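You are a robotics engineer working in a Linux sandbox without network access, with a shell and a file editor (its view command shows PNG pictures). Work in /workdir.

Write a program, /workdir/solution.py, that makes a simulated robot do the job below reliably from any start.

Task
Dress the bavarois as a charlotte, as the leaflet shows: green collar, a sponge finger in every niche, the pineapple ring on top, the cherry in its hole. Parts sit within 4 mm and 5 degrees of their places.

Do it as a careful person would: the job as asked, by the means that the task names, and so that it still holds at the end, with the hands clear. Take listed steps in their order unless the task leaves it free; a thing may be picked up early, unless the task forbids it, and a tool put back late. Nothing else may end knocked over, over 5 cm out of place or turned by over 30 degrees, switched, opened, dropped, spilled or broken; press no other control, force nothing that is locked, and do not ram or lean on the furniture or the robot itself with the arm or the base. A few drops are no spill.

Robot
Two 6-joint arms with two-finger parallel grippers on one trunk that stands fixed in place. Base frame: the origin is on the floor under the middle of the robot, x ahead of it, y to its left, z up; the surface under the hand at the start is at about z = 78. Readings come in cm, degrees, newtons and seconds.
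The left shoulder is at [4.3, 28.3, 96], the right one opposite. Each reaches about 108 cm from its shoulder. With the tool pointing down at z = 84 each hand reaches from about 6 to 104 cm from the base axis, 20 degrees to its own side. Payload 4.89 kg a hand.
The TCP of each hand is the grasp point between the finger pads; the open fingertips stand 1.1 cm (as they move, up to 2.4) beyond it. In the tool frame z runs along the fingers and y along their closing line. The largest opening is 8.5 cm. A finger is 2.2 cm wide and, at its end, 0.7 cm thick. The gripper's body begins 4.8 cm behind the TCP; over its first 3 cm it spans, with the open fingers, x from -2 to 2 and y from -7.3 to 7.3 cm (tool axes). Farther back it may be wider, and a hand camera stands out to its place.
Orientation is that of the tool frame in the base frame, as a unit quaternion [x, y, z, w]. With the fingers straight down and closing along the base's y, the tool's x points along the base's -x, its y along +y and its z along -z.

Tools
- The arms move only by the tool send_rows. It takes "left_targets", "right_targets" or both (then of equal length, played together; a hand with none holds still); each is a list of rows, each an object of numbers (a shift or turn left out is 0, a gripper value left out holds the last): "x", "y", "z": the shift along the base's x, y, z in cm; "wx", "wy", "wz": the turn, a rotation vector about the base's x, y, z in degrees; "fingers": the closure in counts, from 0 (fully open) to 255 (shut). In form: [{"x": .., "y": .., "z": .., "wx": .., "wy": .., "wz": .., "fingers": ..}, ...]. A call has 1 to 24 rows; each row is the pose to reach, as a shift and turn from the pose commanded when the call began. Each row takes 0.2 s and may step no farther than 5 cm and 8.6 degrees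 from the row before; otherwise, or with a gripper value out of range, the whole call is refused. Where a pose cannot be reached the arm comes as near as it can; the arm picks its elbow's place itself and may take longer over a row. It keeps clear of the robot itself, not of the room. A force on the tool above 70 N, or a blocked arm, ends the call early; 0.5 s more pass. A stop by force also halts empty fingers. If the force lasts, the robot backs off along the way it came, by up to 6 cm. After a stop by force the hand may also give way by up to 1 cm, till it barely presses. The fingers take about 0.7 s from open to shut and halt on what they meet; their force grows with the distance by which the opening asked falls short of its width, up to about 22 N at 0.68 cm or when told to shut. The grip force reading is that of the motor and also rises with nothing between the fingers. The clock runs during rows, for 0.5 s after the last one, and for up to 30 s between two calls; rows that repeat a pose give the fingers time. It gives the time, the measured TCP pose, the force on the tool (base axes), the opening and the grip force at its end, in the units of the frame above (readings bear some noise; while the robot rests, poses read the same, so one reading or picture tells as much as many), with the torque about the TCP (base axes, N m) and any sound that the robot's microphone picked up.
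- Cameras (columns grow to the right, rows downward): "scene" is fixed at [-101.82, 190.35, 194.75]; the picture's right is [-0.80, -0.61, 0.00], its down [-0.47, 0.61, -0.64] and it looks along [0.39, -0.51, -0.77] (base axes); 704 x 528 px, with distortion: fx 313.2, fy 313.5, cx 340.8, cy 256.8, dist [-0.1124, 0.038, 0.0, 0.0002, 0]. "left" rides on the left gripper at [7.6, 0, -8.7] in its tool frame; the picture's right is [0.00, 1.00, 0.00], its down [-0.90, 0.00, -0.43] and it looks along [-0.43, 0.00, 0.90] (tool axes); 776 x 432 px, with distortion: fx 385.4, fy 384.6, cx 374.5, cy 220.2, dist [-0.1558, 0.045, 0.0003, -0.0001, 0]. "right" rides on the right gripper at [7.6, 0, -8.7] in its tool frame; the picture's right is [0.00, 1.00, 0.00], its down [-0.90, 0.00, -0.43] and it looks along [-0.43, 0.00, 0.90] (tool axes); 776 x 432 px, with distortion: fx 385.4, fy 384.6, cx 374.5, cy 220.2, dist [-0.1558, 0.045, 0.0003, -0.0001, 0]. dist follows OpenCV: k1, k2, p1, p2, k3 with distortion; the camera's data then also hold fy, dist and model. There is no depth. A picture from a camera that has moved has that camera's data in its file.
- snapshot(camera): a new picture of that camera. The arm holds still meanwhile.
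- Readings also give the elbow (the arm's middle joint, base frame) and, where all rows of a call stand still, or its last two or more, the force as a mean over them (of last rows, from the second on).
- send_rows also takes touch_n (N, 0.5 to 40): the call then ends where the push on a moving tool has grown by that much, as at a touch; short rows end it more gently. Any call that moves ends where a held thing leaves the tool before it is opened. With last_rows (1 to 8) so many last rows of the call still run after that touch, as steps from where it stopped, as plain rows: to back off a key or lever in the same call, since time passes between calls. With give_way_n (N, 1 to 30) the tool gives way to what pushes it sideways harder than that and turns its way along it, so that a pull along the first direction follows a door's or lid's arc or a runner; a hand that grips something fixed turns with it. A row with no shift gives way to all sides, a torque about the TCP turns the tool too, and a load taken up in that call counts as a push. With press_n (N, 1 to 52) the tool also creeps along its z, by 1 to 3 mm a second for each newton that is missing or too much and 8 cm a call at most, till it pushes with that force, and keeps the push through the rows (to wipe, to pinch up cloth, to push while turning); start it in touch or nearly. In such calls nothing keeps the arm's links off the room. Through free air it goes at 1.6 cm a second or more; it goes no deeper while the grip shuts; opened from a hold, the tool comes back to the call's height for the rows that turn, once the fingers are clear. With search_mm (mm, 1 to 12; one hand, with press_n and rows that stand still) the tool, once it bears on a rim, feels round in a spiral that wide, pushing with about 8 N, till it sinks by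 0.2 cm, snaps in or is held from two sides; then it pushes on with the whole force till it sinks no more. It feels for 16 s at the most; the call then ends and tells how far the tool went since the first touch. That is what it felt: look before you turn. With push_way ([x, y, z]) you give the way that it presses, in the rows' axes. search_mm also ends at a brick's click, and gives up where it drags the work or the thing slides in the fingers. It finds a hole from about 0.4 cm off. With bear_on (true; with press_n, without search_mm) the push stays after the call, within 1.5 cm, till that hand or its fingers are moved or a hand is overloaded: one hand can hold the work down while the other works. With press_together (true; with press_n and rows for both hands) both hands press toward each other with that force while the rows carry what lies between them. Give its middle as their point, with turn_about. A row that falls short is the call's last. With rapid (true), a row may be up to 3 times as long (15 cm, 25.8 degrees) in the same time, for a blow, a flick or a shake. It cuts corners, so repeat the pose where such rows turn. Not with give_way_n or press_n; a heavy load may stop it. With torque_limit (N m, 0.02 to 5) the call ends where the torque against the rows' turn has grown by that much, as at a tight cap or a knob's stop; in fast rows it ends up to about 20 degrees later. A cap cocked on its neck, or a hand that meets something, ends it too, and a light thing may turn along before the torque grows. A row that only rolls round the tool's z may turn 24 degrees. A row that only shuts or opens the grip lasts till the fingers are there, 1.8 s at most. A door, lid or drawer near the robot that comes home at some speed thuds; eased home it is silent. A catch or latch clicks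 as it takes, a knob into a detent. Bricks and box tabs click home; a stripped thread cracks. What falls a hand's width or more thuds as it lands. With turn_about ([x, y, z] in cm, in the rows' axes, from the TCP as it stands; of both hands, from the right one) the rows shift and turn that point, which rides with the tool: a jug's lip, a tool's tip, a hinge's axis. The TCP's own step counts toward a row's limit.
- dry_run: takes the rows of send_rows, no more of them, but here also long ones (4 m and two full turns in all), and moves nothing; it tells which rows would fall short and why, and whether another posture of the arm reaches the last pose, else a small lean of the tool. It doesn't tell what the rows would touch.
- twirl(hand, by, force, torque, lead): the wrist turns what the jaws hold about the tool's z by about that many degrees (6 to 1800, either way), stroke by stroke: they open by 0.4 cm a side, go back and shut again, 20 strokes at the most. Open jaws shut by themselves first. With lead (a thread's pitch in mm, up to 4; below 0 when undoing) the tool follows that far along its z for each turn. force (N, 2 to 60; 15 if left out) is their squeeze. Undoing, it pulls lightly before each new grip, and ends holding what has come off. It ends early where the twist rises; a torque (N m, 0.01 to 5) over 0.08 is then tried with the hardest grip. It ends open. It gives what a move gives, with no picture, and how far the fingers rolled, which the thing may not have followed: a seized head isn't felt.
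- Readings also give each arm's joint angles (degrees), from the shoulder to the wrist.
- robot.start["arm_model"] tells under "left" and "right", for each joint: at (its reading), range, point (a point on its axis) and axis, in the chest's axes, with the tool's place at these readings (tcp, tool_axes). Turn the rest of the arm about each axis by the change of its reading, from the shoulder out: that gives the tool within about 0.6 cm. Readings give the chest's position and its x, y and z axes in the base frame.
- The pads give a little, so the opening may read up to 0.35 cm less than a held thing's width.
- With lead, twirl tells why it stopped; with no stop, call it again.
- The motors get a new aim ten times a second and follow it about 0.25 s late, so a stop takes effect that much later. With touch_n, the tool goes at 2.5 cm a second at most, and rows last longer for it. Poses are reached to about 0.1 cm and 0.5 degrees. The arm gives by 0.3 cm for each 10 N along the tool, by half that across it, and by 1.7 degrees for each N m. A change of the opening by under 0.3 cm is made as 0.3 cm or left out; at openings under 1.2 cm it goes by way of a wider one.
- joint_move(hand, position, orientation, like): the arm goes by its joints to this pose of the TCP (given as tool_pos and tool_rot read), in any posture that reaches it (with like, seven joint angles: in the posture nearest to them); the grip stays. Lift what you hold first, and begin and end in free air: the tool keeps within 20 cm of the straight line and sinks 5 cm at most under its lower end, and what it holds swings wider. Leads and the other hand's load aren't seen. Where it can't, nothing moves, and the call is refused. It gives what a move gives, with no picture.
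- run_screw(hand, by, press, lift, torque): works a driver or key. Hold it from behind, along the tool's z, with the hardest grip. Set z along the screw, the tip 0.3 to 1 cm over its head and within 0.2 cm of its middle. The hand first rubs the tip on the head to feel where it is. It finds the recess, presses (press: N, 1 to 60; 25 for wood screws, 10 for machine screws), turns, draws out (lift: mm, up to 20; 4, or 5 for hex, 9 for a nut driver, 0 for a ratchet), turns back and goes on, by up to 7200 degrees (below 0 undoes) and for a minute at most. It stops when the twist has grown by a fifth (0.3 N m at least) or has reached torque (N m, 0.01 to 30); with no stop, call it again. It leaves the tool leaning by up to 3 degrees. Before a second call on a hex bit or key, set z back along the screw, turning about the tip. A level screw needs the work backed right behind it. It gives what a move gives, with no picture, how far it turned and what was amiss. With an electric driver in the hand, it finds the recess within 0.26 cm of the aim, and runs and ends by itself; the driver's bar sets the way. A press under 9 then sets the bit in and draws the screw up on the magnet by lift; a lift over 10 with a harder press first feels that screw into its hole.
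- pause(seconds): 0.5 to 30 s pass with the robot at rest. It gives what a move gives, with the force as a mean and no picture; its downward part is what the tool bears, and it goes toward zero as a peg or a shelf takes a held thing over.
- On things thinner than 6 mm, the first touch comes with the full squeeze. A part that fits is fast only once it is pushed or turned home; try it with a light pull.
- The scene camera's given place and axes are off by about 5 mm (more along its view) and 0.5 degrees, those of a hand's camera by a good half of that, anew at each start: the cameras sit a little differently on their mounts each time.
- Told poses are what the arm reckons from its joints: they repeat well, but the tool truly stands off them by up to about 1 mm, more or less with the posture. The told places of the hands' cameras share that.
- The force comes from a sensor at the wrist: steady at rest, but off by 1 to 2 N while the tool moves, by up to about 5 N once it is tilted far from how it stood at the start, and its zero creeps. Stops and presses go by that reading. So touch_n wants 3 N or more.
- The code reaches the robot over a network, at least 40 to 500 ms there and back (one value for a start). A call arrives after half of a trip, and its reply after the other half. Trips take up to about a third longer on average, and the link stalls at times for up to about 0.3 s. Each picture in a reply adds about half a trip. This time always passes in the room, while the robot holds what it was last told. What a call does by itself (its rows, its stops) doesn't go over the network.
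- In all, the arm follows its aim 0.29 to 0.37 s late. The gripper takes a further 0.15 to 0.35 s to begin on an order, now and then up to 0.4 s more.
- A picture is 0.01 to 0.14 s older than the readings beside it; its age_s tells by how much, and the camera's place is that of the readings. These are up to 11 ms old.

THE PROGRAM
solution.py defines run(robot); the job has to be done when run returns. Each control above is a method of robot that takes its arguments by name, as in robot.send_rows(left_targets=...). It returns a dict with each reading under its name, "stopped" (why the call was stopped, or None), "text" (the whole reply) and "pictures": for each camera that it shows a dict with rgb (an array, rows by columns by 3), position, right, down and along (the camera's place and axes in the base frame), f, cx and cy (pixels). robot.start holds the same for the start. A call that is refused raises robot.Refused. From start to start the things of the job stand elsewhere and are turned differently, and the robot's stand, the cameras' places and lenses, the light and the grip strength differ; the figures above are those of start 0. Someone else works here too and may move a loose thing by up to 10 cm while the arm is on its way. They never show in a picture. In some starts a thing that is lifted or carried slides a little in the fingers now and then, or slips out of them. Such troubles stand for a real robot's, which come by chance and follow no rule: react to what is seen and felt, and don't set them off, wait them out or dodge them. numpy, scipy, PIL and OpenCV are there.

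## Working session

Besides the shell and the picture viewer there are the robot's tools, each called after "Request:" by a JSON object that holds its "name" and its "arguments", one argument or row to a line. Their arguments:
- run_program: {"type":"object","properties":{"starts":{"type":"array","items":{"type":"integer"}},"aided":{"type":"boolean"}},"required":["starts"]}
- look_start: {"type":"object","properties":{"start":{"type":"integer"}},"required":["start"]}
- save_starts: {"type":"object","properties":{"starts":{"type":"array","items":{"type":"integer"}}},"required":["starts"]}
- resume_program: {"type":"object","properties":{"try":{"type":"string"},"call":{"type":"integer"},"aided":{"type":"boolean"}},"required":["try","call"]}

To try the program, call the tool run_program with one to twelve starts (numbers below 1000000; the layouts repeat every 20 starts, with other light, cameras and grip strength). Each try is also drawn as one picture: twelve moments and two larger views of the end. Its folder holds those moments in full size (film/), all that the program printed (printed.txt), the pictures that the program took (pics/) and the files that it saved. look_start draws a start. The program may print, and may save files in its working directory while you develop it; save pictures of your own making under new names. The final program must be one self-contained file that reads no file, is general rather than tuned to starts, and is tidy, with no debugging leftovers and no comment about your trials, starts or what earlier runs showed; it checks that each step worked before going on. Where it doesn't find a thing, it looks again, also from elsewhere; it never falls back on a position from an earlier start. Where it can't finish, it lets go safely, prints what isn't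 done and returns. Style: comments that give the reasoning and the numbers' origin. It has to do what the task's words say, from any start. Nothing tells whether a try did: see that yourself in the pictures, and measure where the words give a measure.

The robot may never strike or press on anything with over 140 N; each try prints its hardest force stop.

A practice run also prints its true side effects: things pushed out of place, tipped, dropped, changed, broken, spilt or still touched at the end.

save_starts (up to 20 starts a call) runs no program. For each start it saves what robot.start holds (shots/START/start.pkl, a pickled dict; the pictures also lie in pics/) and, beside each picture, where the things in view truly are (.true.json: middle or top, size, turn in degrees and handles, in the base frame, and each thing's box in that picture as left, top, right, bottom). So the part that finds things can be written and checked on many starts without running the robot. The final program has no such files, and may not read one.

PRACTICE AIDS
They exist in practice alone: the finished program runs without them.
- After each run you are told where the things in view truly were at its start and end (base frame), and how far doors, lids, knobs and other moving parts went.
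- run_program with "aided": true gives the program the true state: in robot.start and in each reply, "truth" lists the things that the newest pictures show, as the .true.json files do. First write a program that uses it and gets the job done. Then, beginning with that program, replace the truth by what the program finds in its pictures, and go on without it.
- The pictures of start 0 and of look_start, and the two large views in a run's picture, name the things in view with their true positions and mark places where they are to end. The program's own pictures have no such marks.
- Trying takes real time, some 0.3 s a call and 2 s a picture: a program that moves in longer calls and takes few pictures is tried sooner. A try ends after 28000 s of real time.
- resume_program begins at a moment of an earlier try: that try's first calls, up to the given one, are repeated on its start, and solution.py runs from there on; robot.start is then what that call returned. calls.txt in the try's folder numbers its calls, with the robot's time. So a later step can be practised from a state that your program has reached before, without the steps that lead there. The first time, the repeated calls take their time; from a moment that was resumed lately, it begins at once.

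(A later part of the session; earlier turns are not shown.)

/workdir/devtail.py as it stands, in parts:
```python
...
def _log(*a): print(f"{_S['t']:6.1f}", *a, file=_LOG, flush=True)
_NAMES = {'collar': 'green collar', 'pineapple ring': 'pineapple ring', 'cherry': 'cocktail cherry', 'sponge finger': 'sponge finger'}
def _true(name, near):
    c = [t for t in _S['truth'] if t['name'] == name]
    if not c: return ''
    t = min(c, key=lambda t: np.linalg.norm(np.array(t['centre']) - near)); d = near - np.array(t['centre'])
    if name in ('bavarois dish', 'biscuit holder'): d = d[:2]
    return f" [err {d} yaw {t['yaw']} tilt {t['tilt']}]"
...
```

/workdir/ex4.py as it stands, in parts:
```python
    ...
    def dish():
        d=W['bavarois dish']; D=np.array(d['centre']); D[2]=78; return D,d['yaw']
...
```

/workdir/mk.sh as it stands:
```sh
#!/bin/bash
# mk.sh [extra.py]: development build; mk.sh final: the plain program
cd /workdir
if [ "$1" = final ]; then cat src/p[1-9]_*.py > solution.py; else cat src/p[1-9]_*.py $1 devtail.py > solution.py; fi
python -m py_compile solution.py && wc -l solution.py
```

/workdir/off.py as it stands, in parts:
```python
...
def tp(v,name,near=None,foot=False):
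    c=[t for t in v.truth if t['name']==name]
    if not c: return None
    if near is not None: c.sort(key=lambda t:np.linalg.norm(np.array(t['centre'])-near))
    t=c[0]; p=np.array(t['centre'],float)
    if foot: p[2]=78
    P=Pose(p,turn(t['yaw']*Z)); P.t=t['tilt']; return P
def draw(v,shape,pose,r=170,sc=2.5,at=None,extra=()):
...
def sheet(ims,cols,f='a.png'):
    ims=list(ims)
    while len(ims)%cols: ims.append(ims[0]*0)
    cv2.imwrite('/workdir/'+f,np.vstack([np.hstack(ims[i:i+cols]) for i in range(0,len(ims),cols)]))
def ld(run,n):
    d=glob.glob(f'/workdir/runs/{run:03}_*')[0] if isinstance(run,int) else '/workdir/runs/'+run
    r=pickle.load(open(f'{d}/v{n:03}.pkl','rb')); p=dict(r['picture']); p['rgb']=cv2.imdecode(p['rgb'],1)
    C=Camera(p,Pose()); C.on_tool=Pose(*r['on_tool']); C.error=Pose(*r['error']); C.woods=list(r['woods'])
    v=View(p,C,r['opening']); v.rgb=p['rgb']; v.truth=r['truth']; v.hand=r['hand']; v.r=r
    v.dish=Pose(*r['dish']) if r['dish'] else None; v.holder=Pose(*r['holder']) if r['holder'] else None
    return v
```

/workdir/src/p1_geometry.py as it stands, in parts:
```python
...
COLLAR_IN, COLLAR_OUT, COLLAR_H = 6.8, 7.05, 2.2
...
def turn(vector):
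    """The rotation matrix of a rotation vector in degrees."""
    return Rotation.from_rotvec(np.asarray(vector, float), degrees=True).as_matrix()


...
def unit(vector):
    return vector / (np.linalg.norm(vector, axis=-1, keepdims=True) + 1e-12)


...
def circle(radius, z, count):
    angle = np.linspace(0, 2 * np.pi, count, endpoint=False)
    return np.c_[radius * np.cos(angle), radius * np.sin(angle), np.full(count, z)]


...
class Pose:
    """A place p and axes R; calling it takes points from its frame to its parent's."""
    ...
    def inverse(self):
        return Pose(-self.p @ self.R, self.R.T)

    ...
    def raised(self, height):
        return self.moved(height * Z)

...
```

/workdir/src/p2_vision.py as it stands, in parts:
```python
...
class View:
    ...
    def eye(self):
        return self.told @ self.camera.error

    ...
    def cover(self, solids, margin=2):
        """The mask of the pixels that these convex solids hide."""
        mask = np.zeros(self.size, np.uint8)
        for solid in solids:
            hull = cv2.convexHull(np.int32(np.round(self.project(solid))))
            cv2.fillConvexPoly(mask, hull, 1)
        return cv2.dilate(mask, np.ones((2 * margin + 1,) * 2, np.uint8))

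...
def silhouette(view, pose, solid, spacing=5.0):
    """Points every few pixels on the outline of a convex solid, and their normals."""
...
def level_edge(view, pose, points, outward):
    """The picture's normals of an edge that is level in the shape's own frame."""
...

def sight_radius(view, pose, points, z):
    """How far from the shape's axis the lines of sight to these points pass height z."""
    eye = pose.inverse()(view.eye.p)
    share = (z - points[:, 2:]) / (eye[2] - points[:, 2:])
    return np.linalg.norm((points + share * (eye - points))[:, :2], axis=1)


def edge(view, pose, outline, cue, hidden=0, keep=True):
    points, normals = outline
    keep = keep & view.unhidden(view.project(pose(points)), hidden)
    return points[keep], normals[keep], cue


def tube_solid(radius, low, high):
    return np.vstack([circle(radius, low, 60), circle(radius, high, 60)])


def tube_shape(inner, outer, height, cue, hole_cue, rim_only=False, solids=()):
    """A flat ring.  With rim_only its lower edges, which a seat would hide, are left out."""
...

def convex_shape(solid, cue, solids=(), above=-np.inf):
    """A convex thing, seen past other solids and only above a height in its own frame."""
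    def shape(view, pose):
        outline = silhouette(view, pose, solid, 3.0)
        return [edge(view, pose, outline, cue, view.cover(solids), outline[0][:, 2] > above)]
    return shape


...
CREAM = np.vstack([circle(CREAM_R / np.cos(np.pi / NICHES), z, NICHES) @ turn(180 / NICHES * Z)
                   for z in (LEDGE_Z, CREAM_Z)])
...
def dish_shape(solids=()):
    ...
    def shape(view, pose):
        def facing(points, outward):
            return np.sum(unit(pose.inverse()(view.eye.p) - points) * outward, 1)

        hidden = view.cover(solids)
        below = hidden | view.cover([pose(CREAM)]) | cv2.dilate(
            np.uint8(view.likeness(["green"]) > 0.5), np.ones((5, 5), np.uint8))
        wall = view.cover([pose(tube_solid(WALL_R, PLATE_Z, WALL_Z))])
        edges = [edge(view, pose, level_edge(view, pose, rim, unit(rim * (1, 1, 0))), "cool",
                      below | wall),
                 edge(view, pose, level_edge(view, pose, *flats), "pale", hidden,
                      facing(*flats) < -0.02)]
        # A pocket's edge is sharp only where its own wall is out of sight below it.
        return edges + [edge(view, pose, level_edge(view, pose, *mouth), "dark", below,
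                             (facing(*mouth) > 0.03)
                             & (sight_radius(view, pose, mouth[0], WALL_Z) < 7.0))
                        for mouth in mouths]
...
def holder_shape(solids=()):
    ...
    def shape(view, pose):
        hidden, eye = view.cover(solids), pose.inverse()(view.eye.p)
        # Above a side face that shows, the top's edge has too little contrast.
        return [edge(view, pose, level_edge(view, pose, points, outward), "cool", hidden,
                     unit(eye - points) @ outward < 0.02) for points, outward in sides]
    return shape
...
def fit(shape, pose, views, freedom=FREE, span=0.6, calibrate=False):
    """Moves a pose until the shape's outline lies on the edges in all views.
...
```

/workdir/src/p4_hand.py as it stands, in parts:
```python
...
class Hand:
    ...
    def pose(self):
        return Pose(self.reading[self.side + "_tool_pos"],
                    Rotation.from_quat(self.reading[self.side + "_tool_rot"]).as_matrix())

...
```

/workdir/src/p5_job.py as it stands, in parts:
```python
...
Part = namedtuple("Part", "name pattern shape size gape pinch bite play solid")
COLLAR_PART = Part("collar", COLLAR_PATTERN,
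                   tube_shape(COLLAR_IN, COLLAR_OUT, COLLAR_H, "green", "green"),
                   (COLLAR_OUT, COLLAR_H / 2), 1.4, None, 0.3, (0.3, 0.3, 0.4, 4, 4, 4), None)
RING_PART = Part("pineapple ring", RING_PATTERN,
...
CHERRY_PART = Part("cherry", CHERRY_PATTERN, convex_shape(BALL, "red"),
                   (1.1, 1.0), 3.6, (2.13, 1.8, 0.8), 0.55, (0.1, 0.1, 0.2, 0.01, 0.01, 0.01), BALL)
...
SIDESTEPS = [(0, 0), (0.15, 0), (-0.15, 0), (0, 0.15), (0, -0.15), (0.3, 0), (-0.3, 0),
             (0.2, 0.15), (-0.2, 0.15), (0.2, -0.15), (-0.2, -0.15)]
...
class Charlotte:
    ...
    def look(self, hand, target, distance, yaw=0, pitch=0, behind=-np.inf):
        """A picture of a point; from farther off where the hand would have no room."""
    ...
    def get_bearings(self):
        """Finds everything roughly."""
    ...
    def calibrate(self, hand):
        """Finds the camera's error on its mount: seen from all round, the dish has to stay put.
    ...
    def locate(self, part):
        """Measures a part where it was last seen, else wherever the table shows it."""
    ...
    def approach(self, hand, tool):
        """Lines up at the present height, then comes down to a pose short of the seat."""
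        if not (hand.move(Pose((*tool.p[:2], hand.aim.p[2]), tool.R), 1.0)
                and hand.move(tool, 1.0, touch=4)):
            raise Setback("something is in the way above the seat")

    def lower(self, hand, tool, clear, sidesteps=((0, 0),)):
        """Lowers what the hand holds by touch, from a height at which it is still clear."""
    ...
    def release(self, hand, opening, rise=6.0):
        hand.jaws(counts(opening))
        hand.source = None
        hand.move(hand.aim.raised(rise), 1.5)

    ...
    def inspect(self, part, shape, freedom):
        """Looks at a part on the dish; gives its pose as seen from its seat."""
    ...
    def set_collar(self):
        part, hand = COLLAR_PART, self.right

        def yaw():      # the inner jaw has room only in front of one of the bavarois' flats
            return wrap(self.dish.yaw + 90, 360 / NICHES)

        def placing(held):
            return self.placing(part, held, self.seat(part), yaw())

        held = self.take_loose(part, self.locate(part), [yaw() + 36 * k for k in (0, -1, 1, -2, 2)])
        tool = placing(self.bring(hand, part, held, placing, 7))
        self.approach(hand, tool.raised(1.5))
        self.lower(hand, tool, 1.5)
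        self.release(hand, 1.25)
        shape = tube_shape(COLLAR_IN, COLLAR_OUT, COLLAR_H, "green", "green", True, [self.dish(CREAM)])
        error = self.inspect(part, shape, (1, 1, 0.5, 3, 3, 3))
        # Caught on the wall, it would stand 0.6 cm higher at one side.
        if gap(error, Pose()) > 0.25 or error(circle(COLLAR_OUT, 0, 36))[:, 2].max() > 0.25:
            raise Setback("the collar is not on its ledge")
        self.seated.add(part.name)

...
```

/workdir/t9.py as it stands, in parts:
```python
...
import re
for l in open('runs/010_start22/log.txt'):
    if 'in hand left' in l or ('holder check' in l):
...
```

```bash
cd /workdir; awk '$1>105 && $1<260' runs/011_start23/log.txt | cut -c1-290; echo; grep -v ' slot \| holder \|track\|call left 1 2\|call right 1 2\|took' runs/011_start34/log.txt | cut -c1-290 | sed 's/P(\[[-0-9. ]*\] ax \[[-0-9. ]*\]) P/P/'
```

```text
 112.4 #20 measure collar fit([ 74.05 -40.64  80.  ] yaw -1.3 tilt 7.4 sup 0.85 n 405)  [err [-0.05 -0.14  0.  ] yaw -7.0 tilt 7]
 116.5 #21 check collar fit([ 74.1  -40.64  79.99] yaw -1.3 tilt 7.4 sup 0.92 n 194) 0.05  [err [-0.   -0.14 -0.01] yaw -7.0 tilt 7]
 120.3 #22 check collar fit([ 74.1  -40.63  79.98] yaw -1.3 tilt 7.4 sup 0.95 n 197) 0.05  [err [-0.   -0.13 -0.02] yaw -7.0 tilt 7]
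 121.8    call right 1 255 [74.15, -47.73, 81.29] w 0.24 f 28.7 F [0.0, -0.5, 0.6]  
 121.8 #22 took right(w 0.24 f 28.7) collar 
 129.9 #23 in hand right(w 0.24 f 28.4) collar fit([71.43  0.34 89.05] yaw -1.7 tilt 4.6 sup 0.80 n 140) P([0.   6.93 2.14] ax [-0. -0. -1.]) P([-0.23  7.14  1.99] ax [-0.01  0.08 -1.  ]) [0.8, 0.78, 0.78, 0.91]  [err [0.23 0.24 0.25] yaw -7.0 tilt 1]
 129.9 #23 track 1v fit([71.25  0.1  78.01] yaw -90.1 tilt 0.0 sup 0.98 n 115)  [err [-0.05 -0.1 ] yaw -90.0 tilt 0]
 137.9    call right 10 None [70.98, -7.12, 84.61] w 0.24 f 28.8 F [0.3, -0.2, 0.8] stopped in row 3 (right hand): the force on the tool changed by as much as  
 137.9 #23 lowered right(w 0.24 f 28.8) (0, 0) [-0.    0.05  1.25] 
 137.9 #23 setback collar the part does not go down to its seat 
 155.8    call right 18 None [74.17, -47.8, 81.77] w 0.24 f 28.4 F [0.3, -0.2, 1.2] stopped in row 16 (right hand): the force on the tool changed by as much as 
 155.8 #23 lowered right(w 0.24 f 28.4) (0, 0) [ 0.05 -0.03  0.49] 
 171.4 #26 measure collar fit([ 74.05 -40.73  80.02] yaw 4.8 tilt 7.5 sup 0.85 n 405)  [err [-0.05 -0.13  0.02] yaw -7.0 tilt 7]
 175.5 #27 check collar fit([ 74.12 -40.72  80.  ] yaw 4.8 tilt 7.5 sup 0.92 n 196) 0.08  [err [ 0.02 -0.12 -0.  ] yaw -7.0 tilt 7]
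 179.3 #28 check collar fit([ 74.1  -40.69  79.99] yaw 4.8 tilt 7.5 sup 0.96 n 192) 0.06  [err [ 0.   -0.09 -0.01] yaw -7.0 tilt 7]
 180.9    call right 1 255 [74.12, -47.9, 81.25] w 0.24 f 28.6 F [0.4, -0.3, 0.5]  
 180.9 #28 took right(w 0.24 f 28.6) collar 
 188.9 #29 in hand right(w 0.24 f 28.0) collar fit([71.49  0.28 89.21] yaw 3.9 tilt 4.7 sup 0.78 n 134) P([0.   6.92 2.14] ax [-0. -0. -1.]) P([-0.24  7.08  1.83] ax [-0.02  0.08 -1.  ]) [0.78, 0.8, 0.79, 0.9]  [err [0.29 0.18 0.31] yaw -7.0 tilt 0]
 188.9 #29 track 1v fit([71.25  0.09 78.01] yaw -90.1 tilt 0.0 sup 0.99 n 116)  [err [-0.05 -0.11] yaw -90.0 tilt 0]
 196.8    call right 10 None [70.91, -7.09, 84.56] w 0.24 f 28.3 F [0.0, -0.6, 1.0] stopped in row 3 (right hand): the force on the tool changed by as much as  
 196.8 #29 lowered right(w 0.24 f 28.3) (0, 0) [-0.06  0.03  1.4 ] 
 196.8 #29 setback collar the part does not go down to its seat 
 215.1 #29 lowered right(w 0.24 f 28.6) (0, 0) [ 0.08 -0.03  0.04] 
 230.9 #32 measure collar fit([ 74.1  -40.88  80.  ] yaw -3.5 tilt 7.3 sup 0.85 n 403)  [err [ 0.   -0.08  0.  ] yaw -7.0 tilt 7]
 235.0 #33 check collar fit([ 74.13 -40.89  79.98] yaw -3.5 tilt 7.3 sup 0.91 n 193) 0.03  [err [ 0.03 -0.09 -0.02] yaw -7.0 tilt 7]
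 238.8 #34 check collar fit([ 74.14 -40.86  79.97] yaw -3.5 tilt 7.3 sup 0.95 n 197) 0.05  [err [ 0.04 -0.06 -0.03] yaw -7.0 tilt 7]
 240.4    call right 1 255 [74.16, -48.01, 81.28] w 0.27 f 28.4 F [0.4, -0.5, 0.5]  
 240.4 #34 took right(w 0.27 f 28.4) collar 
 248.7 #35 in hand right(w 0.27 f 28.1) collar fit([71.5   0.26 89.13] yaw -4.1 tilt 4.7 sup 0.80 n 140) P([0.   6.93 2.14] ax [-0. -0. -1.]) P([-0.24  7.1   1.91] ax [-0.02  0.08 -1.  ]) [0.8, 0.8, 0.8, 0.9]  [err [0.3  0.26 0.33] yaw -7.0 tilt 0]
 248.7 #35 track 1v fit([71.27  0.09 78.01] yaw -90.1 tilt 0.0 sup 0.99 n 114)  [err [-0.03 -0.11] yaw -90.0 tilt 0]
 257.3    call right 10 None [71.03, -7.07, 84.08] w 0.27 f 28.2 F [0.6, 0.5, 1.6] stopped in row 6 (right hand): the force on the tool changed by as much as  
 257.3 #35 lowered right(w 0.27 f 28.2) (0, 0) [0.04 0.07 0.84] 
 257.3 #35 setback collar the part does not go down to its seat 

  67.7 #11 calibrate left(w 8.53 f 0.1) fit([ 66.02 -12.48  77.99] yaw -91.9 tilt 0.0 sup 0.95 n 910)  [err [0.12 0.02] yaw -92.0 tilt 0] mount [ 0.23 -0.02 -0.04] [-0.15  0.04  0.21]
 104.4 #17 calibrate right(w 8.53 f 0.0) fit([ 65.8  -12.56  77.98] yaw -91.5 tilt 0.0 sup 0.98 n 942)  [err [-0.1  -0.06] yaw -92.0 tilt 0] mount [-0.07  0.08 -0.02] [-0.04  0.09  0.34]
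 119.9 #20 measure collar fit([ 69.03 -43.46  80.02] yaw 2.3 tilt 0.8 sup 0.79 n 402)  [err [-0.07  0.04 -0.08] yaw 166.0 tilt 0]
 124.4 #21 check collar fit([ 69.01 -43.5   80.02] yaw 2.3 tilt 0.8 sup 0.98 n 208) 0.04  [err [-0.09  0.   -0.08] yaw 166.0 tilt 0]
 128.5 #22 check collar fit([ 68.98 -43.5   80.02] yaw 2.3 tilt 0.8 sup 0.95 n 202) 0.06  [err [-0.12  0.   -0.08] yaw 166.0 tilt 0]
 138.0 #23 in hand right(w 0.31 f 25.7) collar fit([ 66.02 -12.29  88.96] yaw 2.1 tilt 3.8 sup 0.81 n 150) P([-0.22  7.18  2.08] ax [-0.    0.07 -1.  ]) [0.81, 0.81, 0.81, 0.81]  [err [0.12 0.31 0.06] yaw 166.0 tilt 1]
 146.8    call right 10 None [65.4, -19.93, 84.51] w 0.31 f 26.2 F [0.6, -0.1, 1.8] stopped in row 5 (right hand): the force on the tool changed by as much as  
 146.8 #23 lowered right(w 0.31 f 26.2) (0, 0) [ 0.02 -0.04  1.03] 
 146.8 #23 setback collar the part does not go down to its seat 
 165.4    call right 18 None [68.85, -50.35, 82.21] w 0.31 f 25.5 F [0.7, -0.6, 1.4] stopped in row 18 (right hand): the force on the tool changed by as much as 
 165.4 #23 lowered right(w 0.31 f 25.5) (0, 0) [-0.03  0.03  0.02] 
 182.0 #26 measure collar fit([ 69.02 -43.54  80.02] yaw 4.8 tilt 0.8 sup 0.78 n 403)  [err [-0.08 -0.04 -0.08] yaw 166.0 tilt 0]
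 186.5 #27 check collar fit([ 69.   -43.55  80.02] yaw 4.8 tilt 0.8 sup 0.98 n 205) 0.03  [err [-0.1  -0.05 -0.08] yaw 166.0 tilt 0]
 190.5 #28 check collar fit([ 68.99 -43.55  80.02] yaw 4.8 tilt 0.8 sup 0.95 n 207) 0.04  [err [-0.11 -0.05 -0.08] yaw 166.0 tilt 0]
 200.3 #29 in hand right(w 0.31 f 26.1) collar fit([ 65.76 -12.66  88.81] yaw 5.0 tilt 1.2 sup 0.89 n 172) P([-0.    6.87  2.24] ax [ 0.01  0.02 -1.  ]) [0.8, 0.89, 0.89, 0.8]  [err [-0.04  0.04 -0.09] yaw 166.0 tilt 0]
 209.9    call right 10 None [65.69, -19.52, 84.04] w 0.31 f 26.4 F [0.9, 0.2, 1.5] stopped in row 10 (right hand): the force on the tool changed by as much as 
 209.9 #29 lowered right(w 0.31 f 26.4) (0, 0) [ 0.05 -0.02  0.04] 
 225.5 #31 inspect collar fit([ 65.81 -12.6   81.71] yaw -91.2 tilt 1.2 sup 0.91 n 271) P([ 0.06  0.   -0.17] ax [-0.02 -0.01  1.  ])  [err [-0.09 -0.   -0.19] yaw 166.0 tilt 0]
 240.7 #34 measure pineapple ring fit([ 66.1  -29.12  79.67] yaw 0.1 tilt 1.0 sup 0.92 n 217)  [err [-0.2  -0.02  0.07] yaw -84.0 tilt 0]
 246.5 #35 check pineapple ring fit([ 66.08 -29.14  79.67] yaw 0.1 tilt 1.0 sup 1.00 n 133) 0.03  [err [-0.22 -0.04  0.07] yaw -84.0 tilt 0]
 250.5 #36 check pineapple ring fit([ 66.01 -29.13  79.66] yaw 0.1 tilt 1.0 sup 0.93 n 153) 0.10  [err [-0.29 -0.03  0.06] yaw -84.0 tilt 0]
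 255.5    call right 1 38 [66.16, -29.09, 80.93] w 7.28 f 1.3 F [0.2, 0.0, 1.8]  
 258.4    call right 1 39 [66.15, -29.09, 80.95] w 7.25 f 2.3 F [0.3, -0.1, 1.8]  
 265.2 #37 in hand right(w 7.25 f 2.1) pineapple ring fit([ 65.9  -12.61  89.18] yaw 0.1 tilt 0.5 sup 0.97 n 124) P([-0.06 -0.08  1.58] ax [ 0.01 -0.   -1.  ]) [0.97, 0.97, 0.95, 0.94]  [err [-0.1  -0.01 -0.22] yaw -83.0 tilt 1]
 273.4 #37 lowered right(w 7.25 f 1.4) (0, 0) [ 0.02 -0.01  0.05] 
 286.5 #39 inspect pineapple ring fit([ 65.76 -12.55  85.48] yaw -91.5 tilt 0.0 sup 0.92 n 220) P([ 0.   -0.05 -0.  ] ax [0. 0. 1.])  [err [-0.14 -0.05 -0.02] yaw -83.0 tilt 0]
 327.4 #43 in hand left(w 1.21 f 2.7) sponge finger fit([ 65.68 -18.27  93.02] yaw -1.2 tilt 0.5 sup 0.94 n 58) P([-0.05  0.06  4.79] ax [ 0.    0.01 -1.  ]) [0.94, 0.94, 0.94, 0.87]  [err [ 0.08  0.13 -0.08] yaw -1.0 tilt 1]
 339.3 #44 lowered left(w 1.21 f 2.2) (0, 0) [ 0.01 -0.01  0.01] 
 343.4 #45 niche 0 fit([ 65.95 -18.32  83.17] yaw -2.0 tilt 1.2 sup 0.59 n 22) P([ 0.06 -0.11  0.04] ax [0.02 0.01 1.  ])  [err [0.15 0.08 0.07] yaw -2.0 tilt 0]
 379.0 #49 in hand right(w 1.21 f 2.9) sponge finger fit([ 69.32 -17.34  93.07] yaw -146.2 tilt 0.3 sup 0.82 n 51) P([ 0.03 -0.09  4.83] ax [ 0.  0. -1.]) [0.82, 0.81, 0.77, 0.72]  [err [-0.18 -0.04 -0.03] yaw -146.0 tilt 1]
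 390.8 #50 lowered right(w 1.21 f 2.4) (0, 0) [-0.02  0.01  0.01] 
 394.6 #51 niche 1 fit([ 69.05 -17.18  83.17] yaw 33.7 tilt 1.9 sup 0.61 n 22) P([0.07 0.11 0.04] ax [ 0.02 -0.02  1.  ])  [err [-0.15  0.12  0.07] yaw -145.0 tilt 0]
 432.0 #55 in hand left(w 1.21 f 2.1) sponge finger fit([ 71.25 -14.45  92.94] yaw -109.6 tilt 0.3 sup 0.89 n 56) P([-0.05  0.11  4.74] ax [-0. -0. -1.]) [0.89, 0.86, 0.83, 0.72]  [err [ 0.05  0.05 -0.06] yaw -109.0 tilt 1]
 443.9 #56 lowered left(w 1.21 f 2.8) (0, 0) [0.04 0.01 0.01] 
 448.0 #57 niche 2 fit([ 71.43 -14.33  83.15] yaw 69.6 tilt 1.3 sup 0.57 n 21) P([0.05 0.03 0.03] ax [ 0.02 -0.02  1.  ])  [err [0.03 0.07 0.05] yaw -110.0 tilt 0]
 473.2 #59 in hand left(w 1.21 f 2.2) sponge finger fit([ 71.59 -10.72  93.06] yaw -74.1 tilt 0.5 sup 0.85 n 53) P([-0.07 -0.03  4.74] ax [-0.    0.01 -1.  ]) [0.85, 0.84, 0.7, 0.72]  [err [ 0.09  0.18 -0.04] yaw -74.0 tilt 1]
 485.1 #60 lowered left(w 1.21 f 2.5) (0, 0) [0.   0.02 0.05] 
 489.0 #61 niche 3 fit([ 71.75 -10.71  83.1 ] yaw 105.5 tilt 1.3 sup 0.82 n 18) P([ 0.09 -0.16 -0.03] ax [ 0.02 -0.    1.  ])  [err [0.25 0.09 0.  ] yaw -74.0 tilt 0]
 509.6 #63 in hand left(w 1.21 f 2.4) sponge finger fit([69.55 -7.82 93.12] yaw -38.1 tilt 0.6 sup 0.86 n 54) P([0.02 0.   4.76] ax [-0.01  0.   -1.  ]) [0.86, 0.84, 0.69, 0.72]  [err [0.05 0.08 0.02] yaw -38.0 tilt 1]
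 521.6 #64 lowered left(w 1.21 f 2.4) (0, 0) [ 0.04 -0.02  0.06] 
 525.6 #65 niche 4 fit([69.68 -7.73 83.12] yaw 141.3 tilt 0.2 sup 0.78 n 18) P([ 0.02 -0.15 -0.01] ax [ 0. -0.  1.])  [err [0.08 0.17 0.02] yaw -37.0 tilt 0]
 547.0 #67 in hand left(w 1.21 f 2.5) sponge finger fit([66.17 -6.62 92.46] yaw -2.0 tilt 1.1 sup 0.61 n 38) P([ 0.09 -0.01  5.33] ax [ 0.01 -0.   -1.  ]) [0.53, 0.61, 0.6, 0.67]  [err [-0.13  0.08 -0.54] yaw -2.0 tilt 1]
 558.7 #68 lowered left(w 1.21 f 2.7) (0, 0) [ 0.02 -0.05  0.03] 
 562.8 #69 niche 5 fit([66.07 -6.47 83.08] yaw 177.3 tilt 2.6 sup 0.76 n 19) P([ 0.15 -0.18 -0.05] ax [ 0.04 -0.02  1.  ])  [err [-0.03  0.33 -0.02] yaw -1.0 tilt 0]
 585.4 #71 in hand left(w 1.21 f 3.0) sponge finger fit([62.79 -7.64 92.95] yaw -145.7 tilt 0.7 sup 0.73 n 46) P([0.02 0.12 4.71] ax [-0.   -0.01 -1.  ]) [0.73, 0.67, 0.57, 0.53]  [err [-0.01 -0.04  0.05] yaw -146.0 tilt 1]
 597.2 #72 lowered left(w 1.21 f 2.5) (0, 0) [ 0.01 -0.02  0.09] 
 601.1 #73 niche 6 fit([62.75 -7.68 83.12] yaw -146.0 tilt 0.5 sup 0.50 n 11) P([ 0.03  0.01 -0.01] ax [0.01 0.   1.  ])  [err [0.05 0.12 0.02] yaw -146.0 tilt 0]
 621.7 #75 in hand left(w 1.21 f 2.4) sponge finger fit([ 60.61 -10.48  93.06] yaw -109.9 tilt 0.4 sup 0.71 n 44) P([-0.04  0.11  4.76] ax [-0.   -0.01 -1.  ]) [0.71, 0.73, 0.6, 0.55]  [err [ 0.11  0.02 -0.04] yaw -110.0 tilt 1]
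 633.6 #76 lowered left(w 1.21 f 2.0) (0, 0) [-0.04  0.08  0.02] 
 637.5 #77 niche 7 fit([ 60.58 -10.48  83.13] yaw -110.0 tilt 0.3 sup 0.43 n 9) P([-0.01  0.01  0.  ] ax [-0.  0.  1.])  [err [-0.02  0.02  0.03] yaw -110.0 tilt 0]
 661.7 #79 in hand left(w 1.21 f 2.5) sponge finger fit([ 60.51 -13.93  93.04] yaw -74.2 tilt 0.3 sup 0.98 n 61) P([-0.05  0.07  4.78] ax [-0.  0. -1.]) [0.98, 0.97, 0.94, 0.85]  [err [ 0.11  0.07 -0.06] yaw -74.0 tilt 1]
 673.7 #80 lowered left(w 1.21 f 2.8) (0, 0) [-0.   -0.05  0.06] 
 677.8 #81 niche 8 fit([ 60.6  -14.09  83.18] yaw -74.7 tilt 1.3 sup 0.78 n 29) P([0.03 0.09 0.05] ax [0.02 0.01 1.  ])  [err [0.2  0.01 0.08] yaw -74.0 tilt 0]
 699.8 #83 in hand left(w 1.21 f 2.2) sponge finger fit([ 62.59 -16.97  92.9 ] yaw -38.0 tilt 0.5 sup 0.89 n 55) P([-0.06  0.06  4.76] ax [-0.01  0.01 -1.  ]) [0.89, 0.89, 0.79, 0.72]  [err [ 0.09  0.13 -0.1 ] yaw -38.0 tilt 1]
 711.5 #84 lowered left(w 1.21 f 2.0) (0, 0) [ 0.01 -0.    0.01] 
 715.4 #85 niche 9 fit([ 62.47 -16.96  83.11] yaw -38.4 tilt 2.6 sup 0.55 n 11) P([-0.04  0.01 -0.02] ax [-0.02 -0.04  1.  ])  [err [0.07 0.14 0.01] yaw -38.0 tilt 0]
 737.2 #88 measure cherry fit([ 51.68 -36.07  79.02] yaw -1.6 tilt 1.2 sup 1.00 n 100)  [err [-0.12 -0.07  0.02] yaw 71.0 tilt 104]
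 737.2 #88 cherry P([ 51.68 -36.07  79.02] ax [ 0.01 -0.02  1.  ]) 
 743.8 cherryview 89
 751.9 cherryview 90
 758.6 cherryview 91
 765.3 cherryview 92
 772.0 cherryview 93
 778.7 cherryview 94
 786.5 #95 check cherry fit([ 51.69 -36.07  79.02] yaw -1.6 tilt 1.2 sup 1.00 n 47) 0.01  [err [-0.11 -0.07  0.02] yaw 71.0 tilt 104]
 790.5 #96 check cherry fit([ 51.72 -36.04  79.02] yaw -1.6 tilt 1.2 sup 0.76 n 47) 0.05  [err [-0.08 -0.04  0.02] yaw 71.0 tilt 104]
 795.5    call right 1 192 [51.65, -36.04, 80.91] w 2.11 f 0.5 F [0.3, -0.5, 1.1]  
 798.2    call right 1 193 [51.65, -36.04, 80.91] w 2.11 f 0.4 F [0.4, -0.7, 1.2]  
 801.1    call right 1 194 [51.65, -36.04, 80.92] w 2.08 f 0.9 F [0.4, -0.5, 1.3]  
 808.4 #97 in hand right(w 2.08 f 1.4) cherry fit([ 66.1  -12.57  91.93] yaw -1.4 tilt 1.3 sup 0.53 n 19) P([-0.03 -0.07  1.88] ax [-0.01 -0.02 -1.  ]) [0.53, 0.54, 0.54, 0.53]  [err [-0.1   0.03 -0.07] yaw 73.0 tilt 104]
 817.4 #97 lowered right(w 2.08 f 1.4) (0, 0) [0.01 0.04 0.02] 
 830.4 #99 inspect cherry fit([ 65.92 -12.72  85.93] yaw -91.7 tilt 0.0 sup 0.59 n 51) P([0.15 0.12 0.05] ax [ 0. -0.  1.])  [err [-0.08 -0.12  0.03] yaw 74.0 tilt 104]
 835.2 END cpu 19 pics 99
```

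```bash
cd /workdir && grep 'in hand.*collar' runs/011_start23/log.txt | cut -c1-14; cat > t12.py <<'E'
exec(open('off.py').read())
def tube_shape2(inner, outer, height, cue, hole_cue, rim_only=False, solids=(), graze=0.4):
    def shape(view, pose):
        hidden = view.cover(solids); eye=pose.inverse()(view.eye.p)
        outline = silhouette(view, pose, tube_solid(outer, -height / 2, height / 2))
        pts=outline[0]
        facing=np.sum(unit(eye-pts)*unit(pts*(1,1,0)),1)
        edges = [edge(view, pose, outline, cue, hidden, (pts[:, 2] > 0.49*height)&(facing<-0.1) | (facing>graze))]
        for z in (height / 2, -height / 2):
            rim = circle(inner, z, int(20 + 10 * inner))
            facing=-np.sum(unit(eye-rim)*unit(rim*(1,1,0)),1)
            edges.append(edge(view, pose, level_edge(view, pose, rim, -unit(rim * (1, 1, 0))),
                              hole_cue, hidden, (sight_radius(view, pose, rim, -z) < inner)&((facing<-0.1) | (facing>graze))))
        return edges
    return shape
old=tube_shape(COLLAR_IN, COLLAR_OUT, COLLAR_H, "green", "green")
ims=[]
for run,n,z in (('010_start22',23,2.44),('011_start23',23,2.14),('011_start23',29,2.14),('011_start23',35,2.14),('011_start23',41,2.14),('011_start34',23,2.14),('011_start34',29,2.14)):
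    v=ld(run,n); t=tp(v,'green collar'); d=tp(v,'bavarois dish'); off=(v.dish.p-d.p)*(1,1,0)
    print(run,n,'true',v.tool.inverse()(t.p+off),t.t)
    for name,sh,play in (('old',old,(0.1,0.1,0.4,2,2,2)),('new',tube_shape2(COLLAR_IN, COLLAR_OUT, COLLAR_H, "green", "green"),(0.1,0.1,0.4,2,2,2))):
        o=[]
        for s in (0,0.4,0.8,1.2):
            f=fit(sh,v.tool@Pose((0,6.92,z+s),turn(180*Y)),[v],play); o.append(f"{v.tool.inverse()(f.pose.p)} t{f.pose.tilt:.1f} s{f.support:.2f}")
        print('   ',name,' '.join(o))
    if n==23: ims.append(draw(v,sh,f.pose,200,1.45,at=t.p))
sheet(ims,3)
E
python t12.py
```

```text
 129.9 #23 in 
 188.9 #29 in 
 248.7 #35 in 
 308.9 #41 in 
 368.4 #47 in 
010_start22 23 true [-0.08  6.77  3.53] 3
    old [-0.1   6.69  2.5 ] t6.7 s0.42 [-0.16  6.63  1.89] t13.3 s0.45 [-0.16  6.91  3.61] t4.6 s0.86 [-0.16  6.92  3.63] t4.5 s0.87
    new [0.06 6.89 2.4 ] t5.2 s0.33 [-0.22  6.9   2.67] t9.3 s0.32 [-0.11  6.84  3.72] t3.3 s1.00 [-0.11  6.85  3.73] t3.2 s1.00
011_start23 23 true [0.07 6.81 2.24] 1
    old [-0.23  7.06  1.86] t5.2 s0.80 [-0.23  7.07  1.88] t5.1 s0.80 [-0.23  7.11  1.95] t4.7 s0.80 [-0.01  7.    2.39] t1.3 s0.91
    new [0.01 6.87 2.31] t0.8 s1.00 [0.01 6.88 2.33] t0.8 s1.00 [0.01 6.89 2.34] t0.9 s1.00 [0.23 7.04 3.37] t7.7 s0.45
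011_start23 29 true [0.1  6.8  2.15] 0
    old [-0.23  7.06  1.79] t4.9 s0.80 [-0.23  7.1   1.85] t4.6 s0.80 [-0.23  7.11  1.87] t4.5 s0.80 [-0.02  7.    2.33] t1.2 s0.91
    new [0.01 6.86 2.24] t0.8 s1.00 [0.01 6.87 2.26] t0.9 s1.00 [0.01 6.88 2.27] t0.9 s1.00 [0.05 6.99 2.72] t2.9 s0.56
011_start23 35 true [0.11 6.73 2.24] 0
    old [-0.24  7.08  1.88] t4.9 s0.80 [-0.25  7.07  1.87] t4.9 s0.80 [-0.25  7.08  1.89] t4.8 s0.80 [-0.03  6.98  2.37] t1.0 s0.91
    new [-0.    6.86  2.3 ] t0.5 s1.00 [-0.    6.87  2.32] t0.6 s1.00 [-0.01  6.88  2.33] t0.7 s0.99 [0.22 7.   3.34] t7.8 s0.47
011_start23 41 true [-0.04  6.77  2.25] 1
    old [-0.23  7.07  1.87] t4.9 s0.80 [-0.23  7.07  1.87] t4.9 s0.79 [-0.23  7.08  1.89] t4.8 s0.80 [-0.02  7.    2.37] t1.9 s0.91
    new [0.01 6.87 2.28] t1.4 s1.00 [0.01 6.88 2.3 ] t1.4 s1.00 [0.01 6.89 2.32] t1.5 s1.00 [0.05 6.98 2.74] t2.1 s0.52
011_start34 23 true [-0.01  6.81  2.15] 1
    old [-0.22  7.14  2.03] t4.0 s0.82 [-0.22  7.15  2.05] t3.9 s0.82 [-0.22  7.16  2.06] t3.8 s0.82 [-0.22  7.16  2.08] t3.7 s0.82
    new [0.03 6.84 2.31] t1.0 s0.99 [0.03 6.85 2.33] t1.0 s0.99 [0.03 6.86 2.34] t1.1 s0.99 [0.03 6.86 2.35] t1.1 s0.99
011_start34 29 true [0.07 6.73 2.15] 0
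    old [-0.22  7.15  2.09] t4.2 s0.81 [-0.    6.88  2.27] t1.2 s0.90 [-0.    6.89  2.28] t1.1 s0.91 [-0.    6.9   2.29] t1.1 s0.91
    new [0.03 6.85 2.36] t0.8 s0.98 [0.03 6.85 2.37] t0.8 s0.98 [0.03 6.85 2.36] t0.8 s0.98 [0.03 6.86 2.38] t0.9 s0.98
```

View /workdir/a.png

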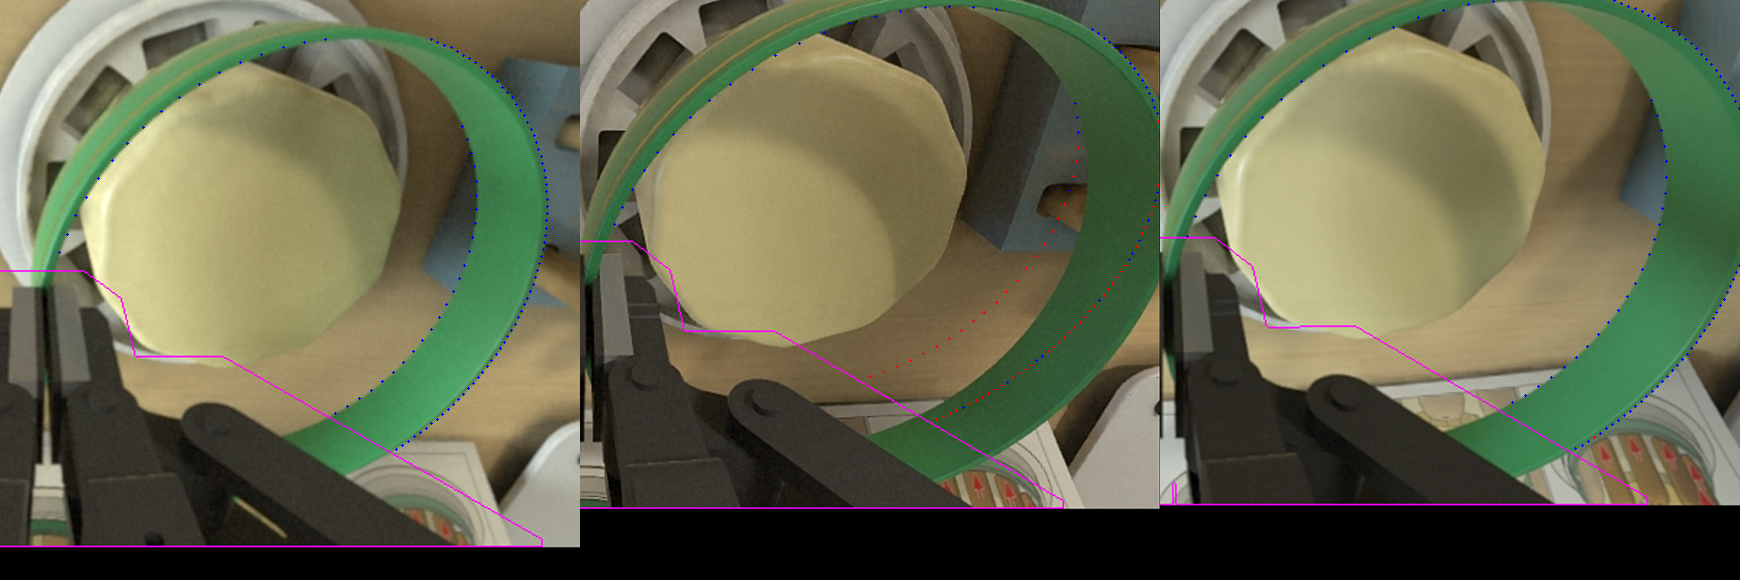

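```bash
cd /workdir && cat > sub.py <<'E'
def sub(f,pairs):
    f='/workdir/src/'+f; s=open(f).read()
    for a,b in pairs:
        assert s.count(a)==1,(f,a,s.count(a))
        s=s.replace(a,b)
    open(f,'w').write(s)
def between(f,start,end,text):
    f='/workdir/src/'+f; s=open(f).read(); assert s.count(start)==1,(start,s.count(start)); a=s.index(start); b=s.index(end,a+1)
    open(f,'w').write(s[:a]+text+s[b:])
E
python - <<'E'
from sub import *
between('p2_vision.py','def tube_shape','def convex_shape','''def tube_shape(inner, outer, height, cue, hole_cue, unclear=(0, 0), solids=()):
    """A flat ring.  Where its wall faces the camera by a cosine within the unclear range,
    the edge is left out."""
    def shape(view, pose):
        def clear(points, side):
            cosine = facing(view, pose, points, side * unit(points * (1, 1, 0)))
            return (cosine <= unclear[0]) | (cosine > unclear[1])

        hidden = view.cover(solids)
        outline = silhouette(view, pose, tube_solid(outer, -height / 2, height / 2))
        edges = [edge(view, pose, outline, cue, hidden, clear(outline[0], 1))]
        for z in (height / 2, -height / 2):
            # The hole's outline is made of the parts of each rim that show through the other.
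            rim = circle(inner, z, int(20 + 10 * inner))
            edges.append(edge(view, pose, level_edge(view, pose, rim, -unit(rim * (1, 1, 0))), hole_cue,
                              hidden, (sight_radius(view, pose, rim, -z) < inner) & clear(rim, -1)))
        return edges
    return shape


def collar_shape(seated_in=None):
    """At a grazing angle the collar's gold stripe would pass for its edge.
    In the dish only its upper rim shows, where the wall faces away."""
    if seated_in is None:
        return tube_shape(COLLAR_IN, COLLAR_OUT, COLLAR_H, "green", "green", (-0.1, 0.4))
    return tube_shape(COLLAR_IN, COLLAR_OUT, COLLAR_H, "green", "green", (-0.1, 1), [seated_in(CREAM)])


''')
sub('p2_vision.py',[('''def sight_radius''','''def facing(view, pose, points, normals):
    """The cosine between a surface's normals and the way to the camera."""
    return np.sum(unit(pose.inverse()(view.eye.p) - points) * normals, -1)


def sight_radius'''),('''        def facing(points, outward):
            return np.sum(unit(pose.inverse()(view.eye.p) - points) * outward, 1)

''',''),('facing(*flats)','facing(view, pose, *flats)'),('facing(*mouth)','facing(view, pose, *mouth)'),
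('''        hidden, eye = view.cover(solids), pose.inverse()(view.eye.p)
''','''        hidden = view.cover(solids)
'''),('unit(eye - points) @ outward < 0.02','facing(view, pose, points, outward) < 0.02')])
sub('p5_job.py',[('''COLLAR_PATTERN,
                   tube_shape(COLLAR_IN, COLLAR_OUT, COLLAR_H, "green", "green"),
''','''COLLAR_PATTERN, collar_shape(),
'''),('(0.3, 0.3, 0.4, 4, 4, 4)','(0.1, 0.1, 0.4, 2, 2, 2)'),
('''        shape = tube_shape(COLLAR_IN, COLLAR_OUT, COLLAR_H, "green", "green", True, [self.dish(CREAM)])
        error = self.inspect(part, shape,''','''        error = self.inspect(part, collar_shape(self.dish),'''),
('''        self.approach(hand, tool.raised(1.5))
        self.lower(hand, tool, 1.5)
        self.release(hand, 1.25)''','''        self.approach(hand, tool.raised(1.5))
        self.lower(hand, tool.raised(-0.3), 1.5, SIDESTEPS)
        self.release(hand, 1.25)''')])
E
cat > hook2.py <<'E'

def MAIN(job):
    job.get_bearings(); job.calibrate(job.right)
    job.set_collar()
    pose=job.locate(CHERRY_PART)
    for d,yaw,pitch in ((14,0,-20),(14,-100,15),(14,-50,15),(14,0,15),(14,50,15),(14,100,15)):
        job.places.pop('cherry',None)
        job.look(job.right,pose.p,d,yaw,pitch,pose.p[0]+1.1); _log('cherryview',_S['n'])
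E
./mk.sh hook2.py
```

```text
1309 solution.py
```

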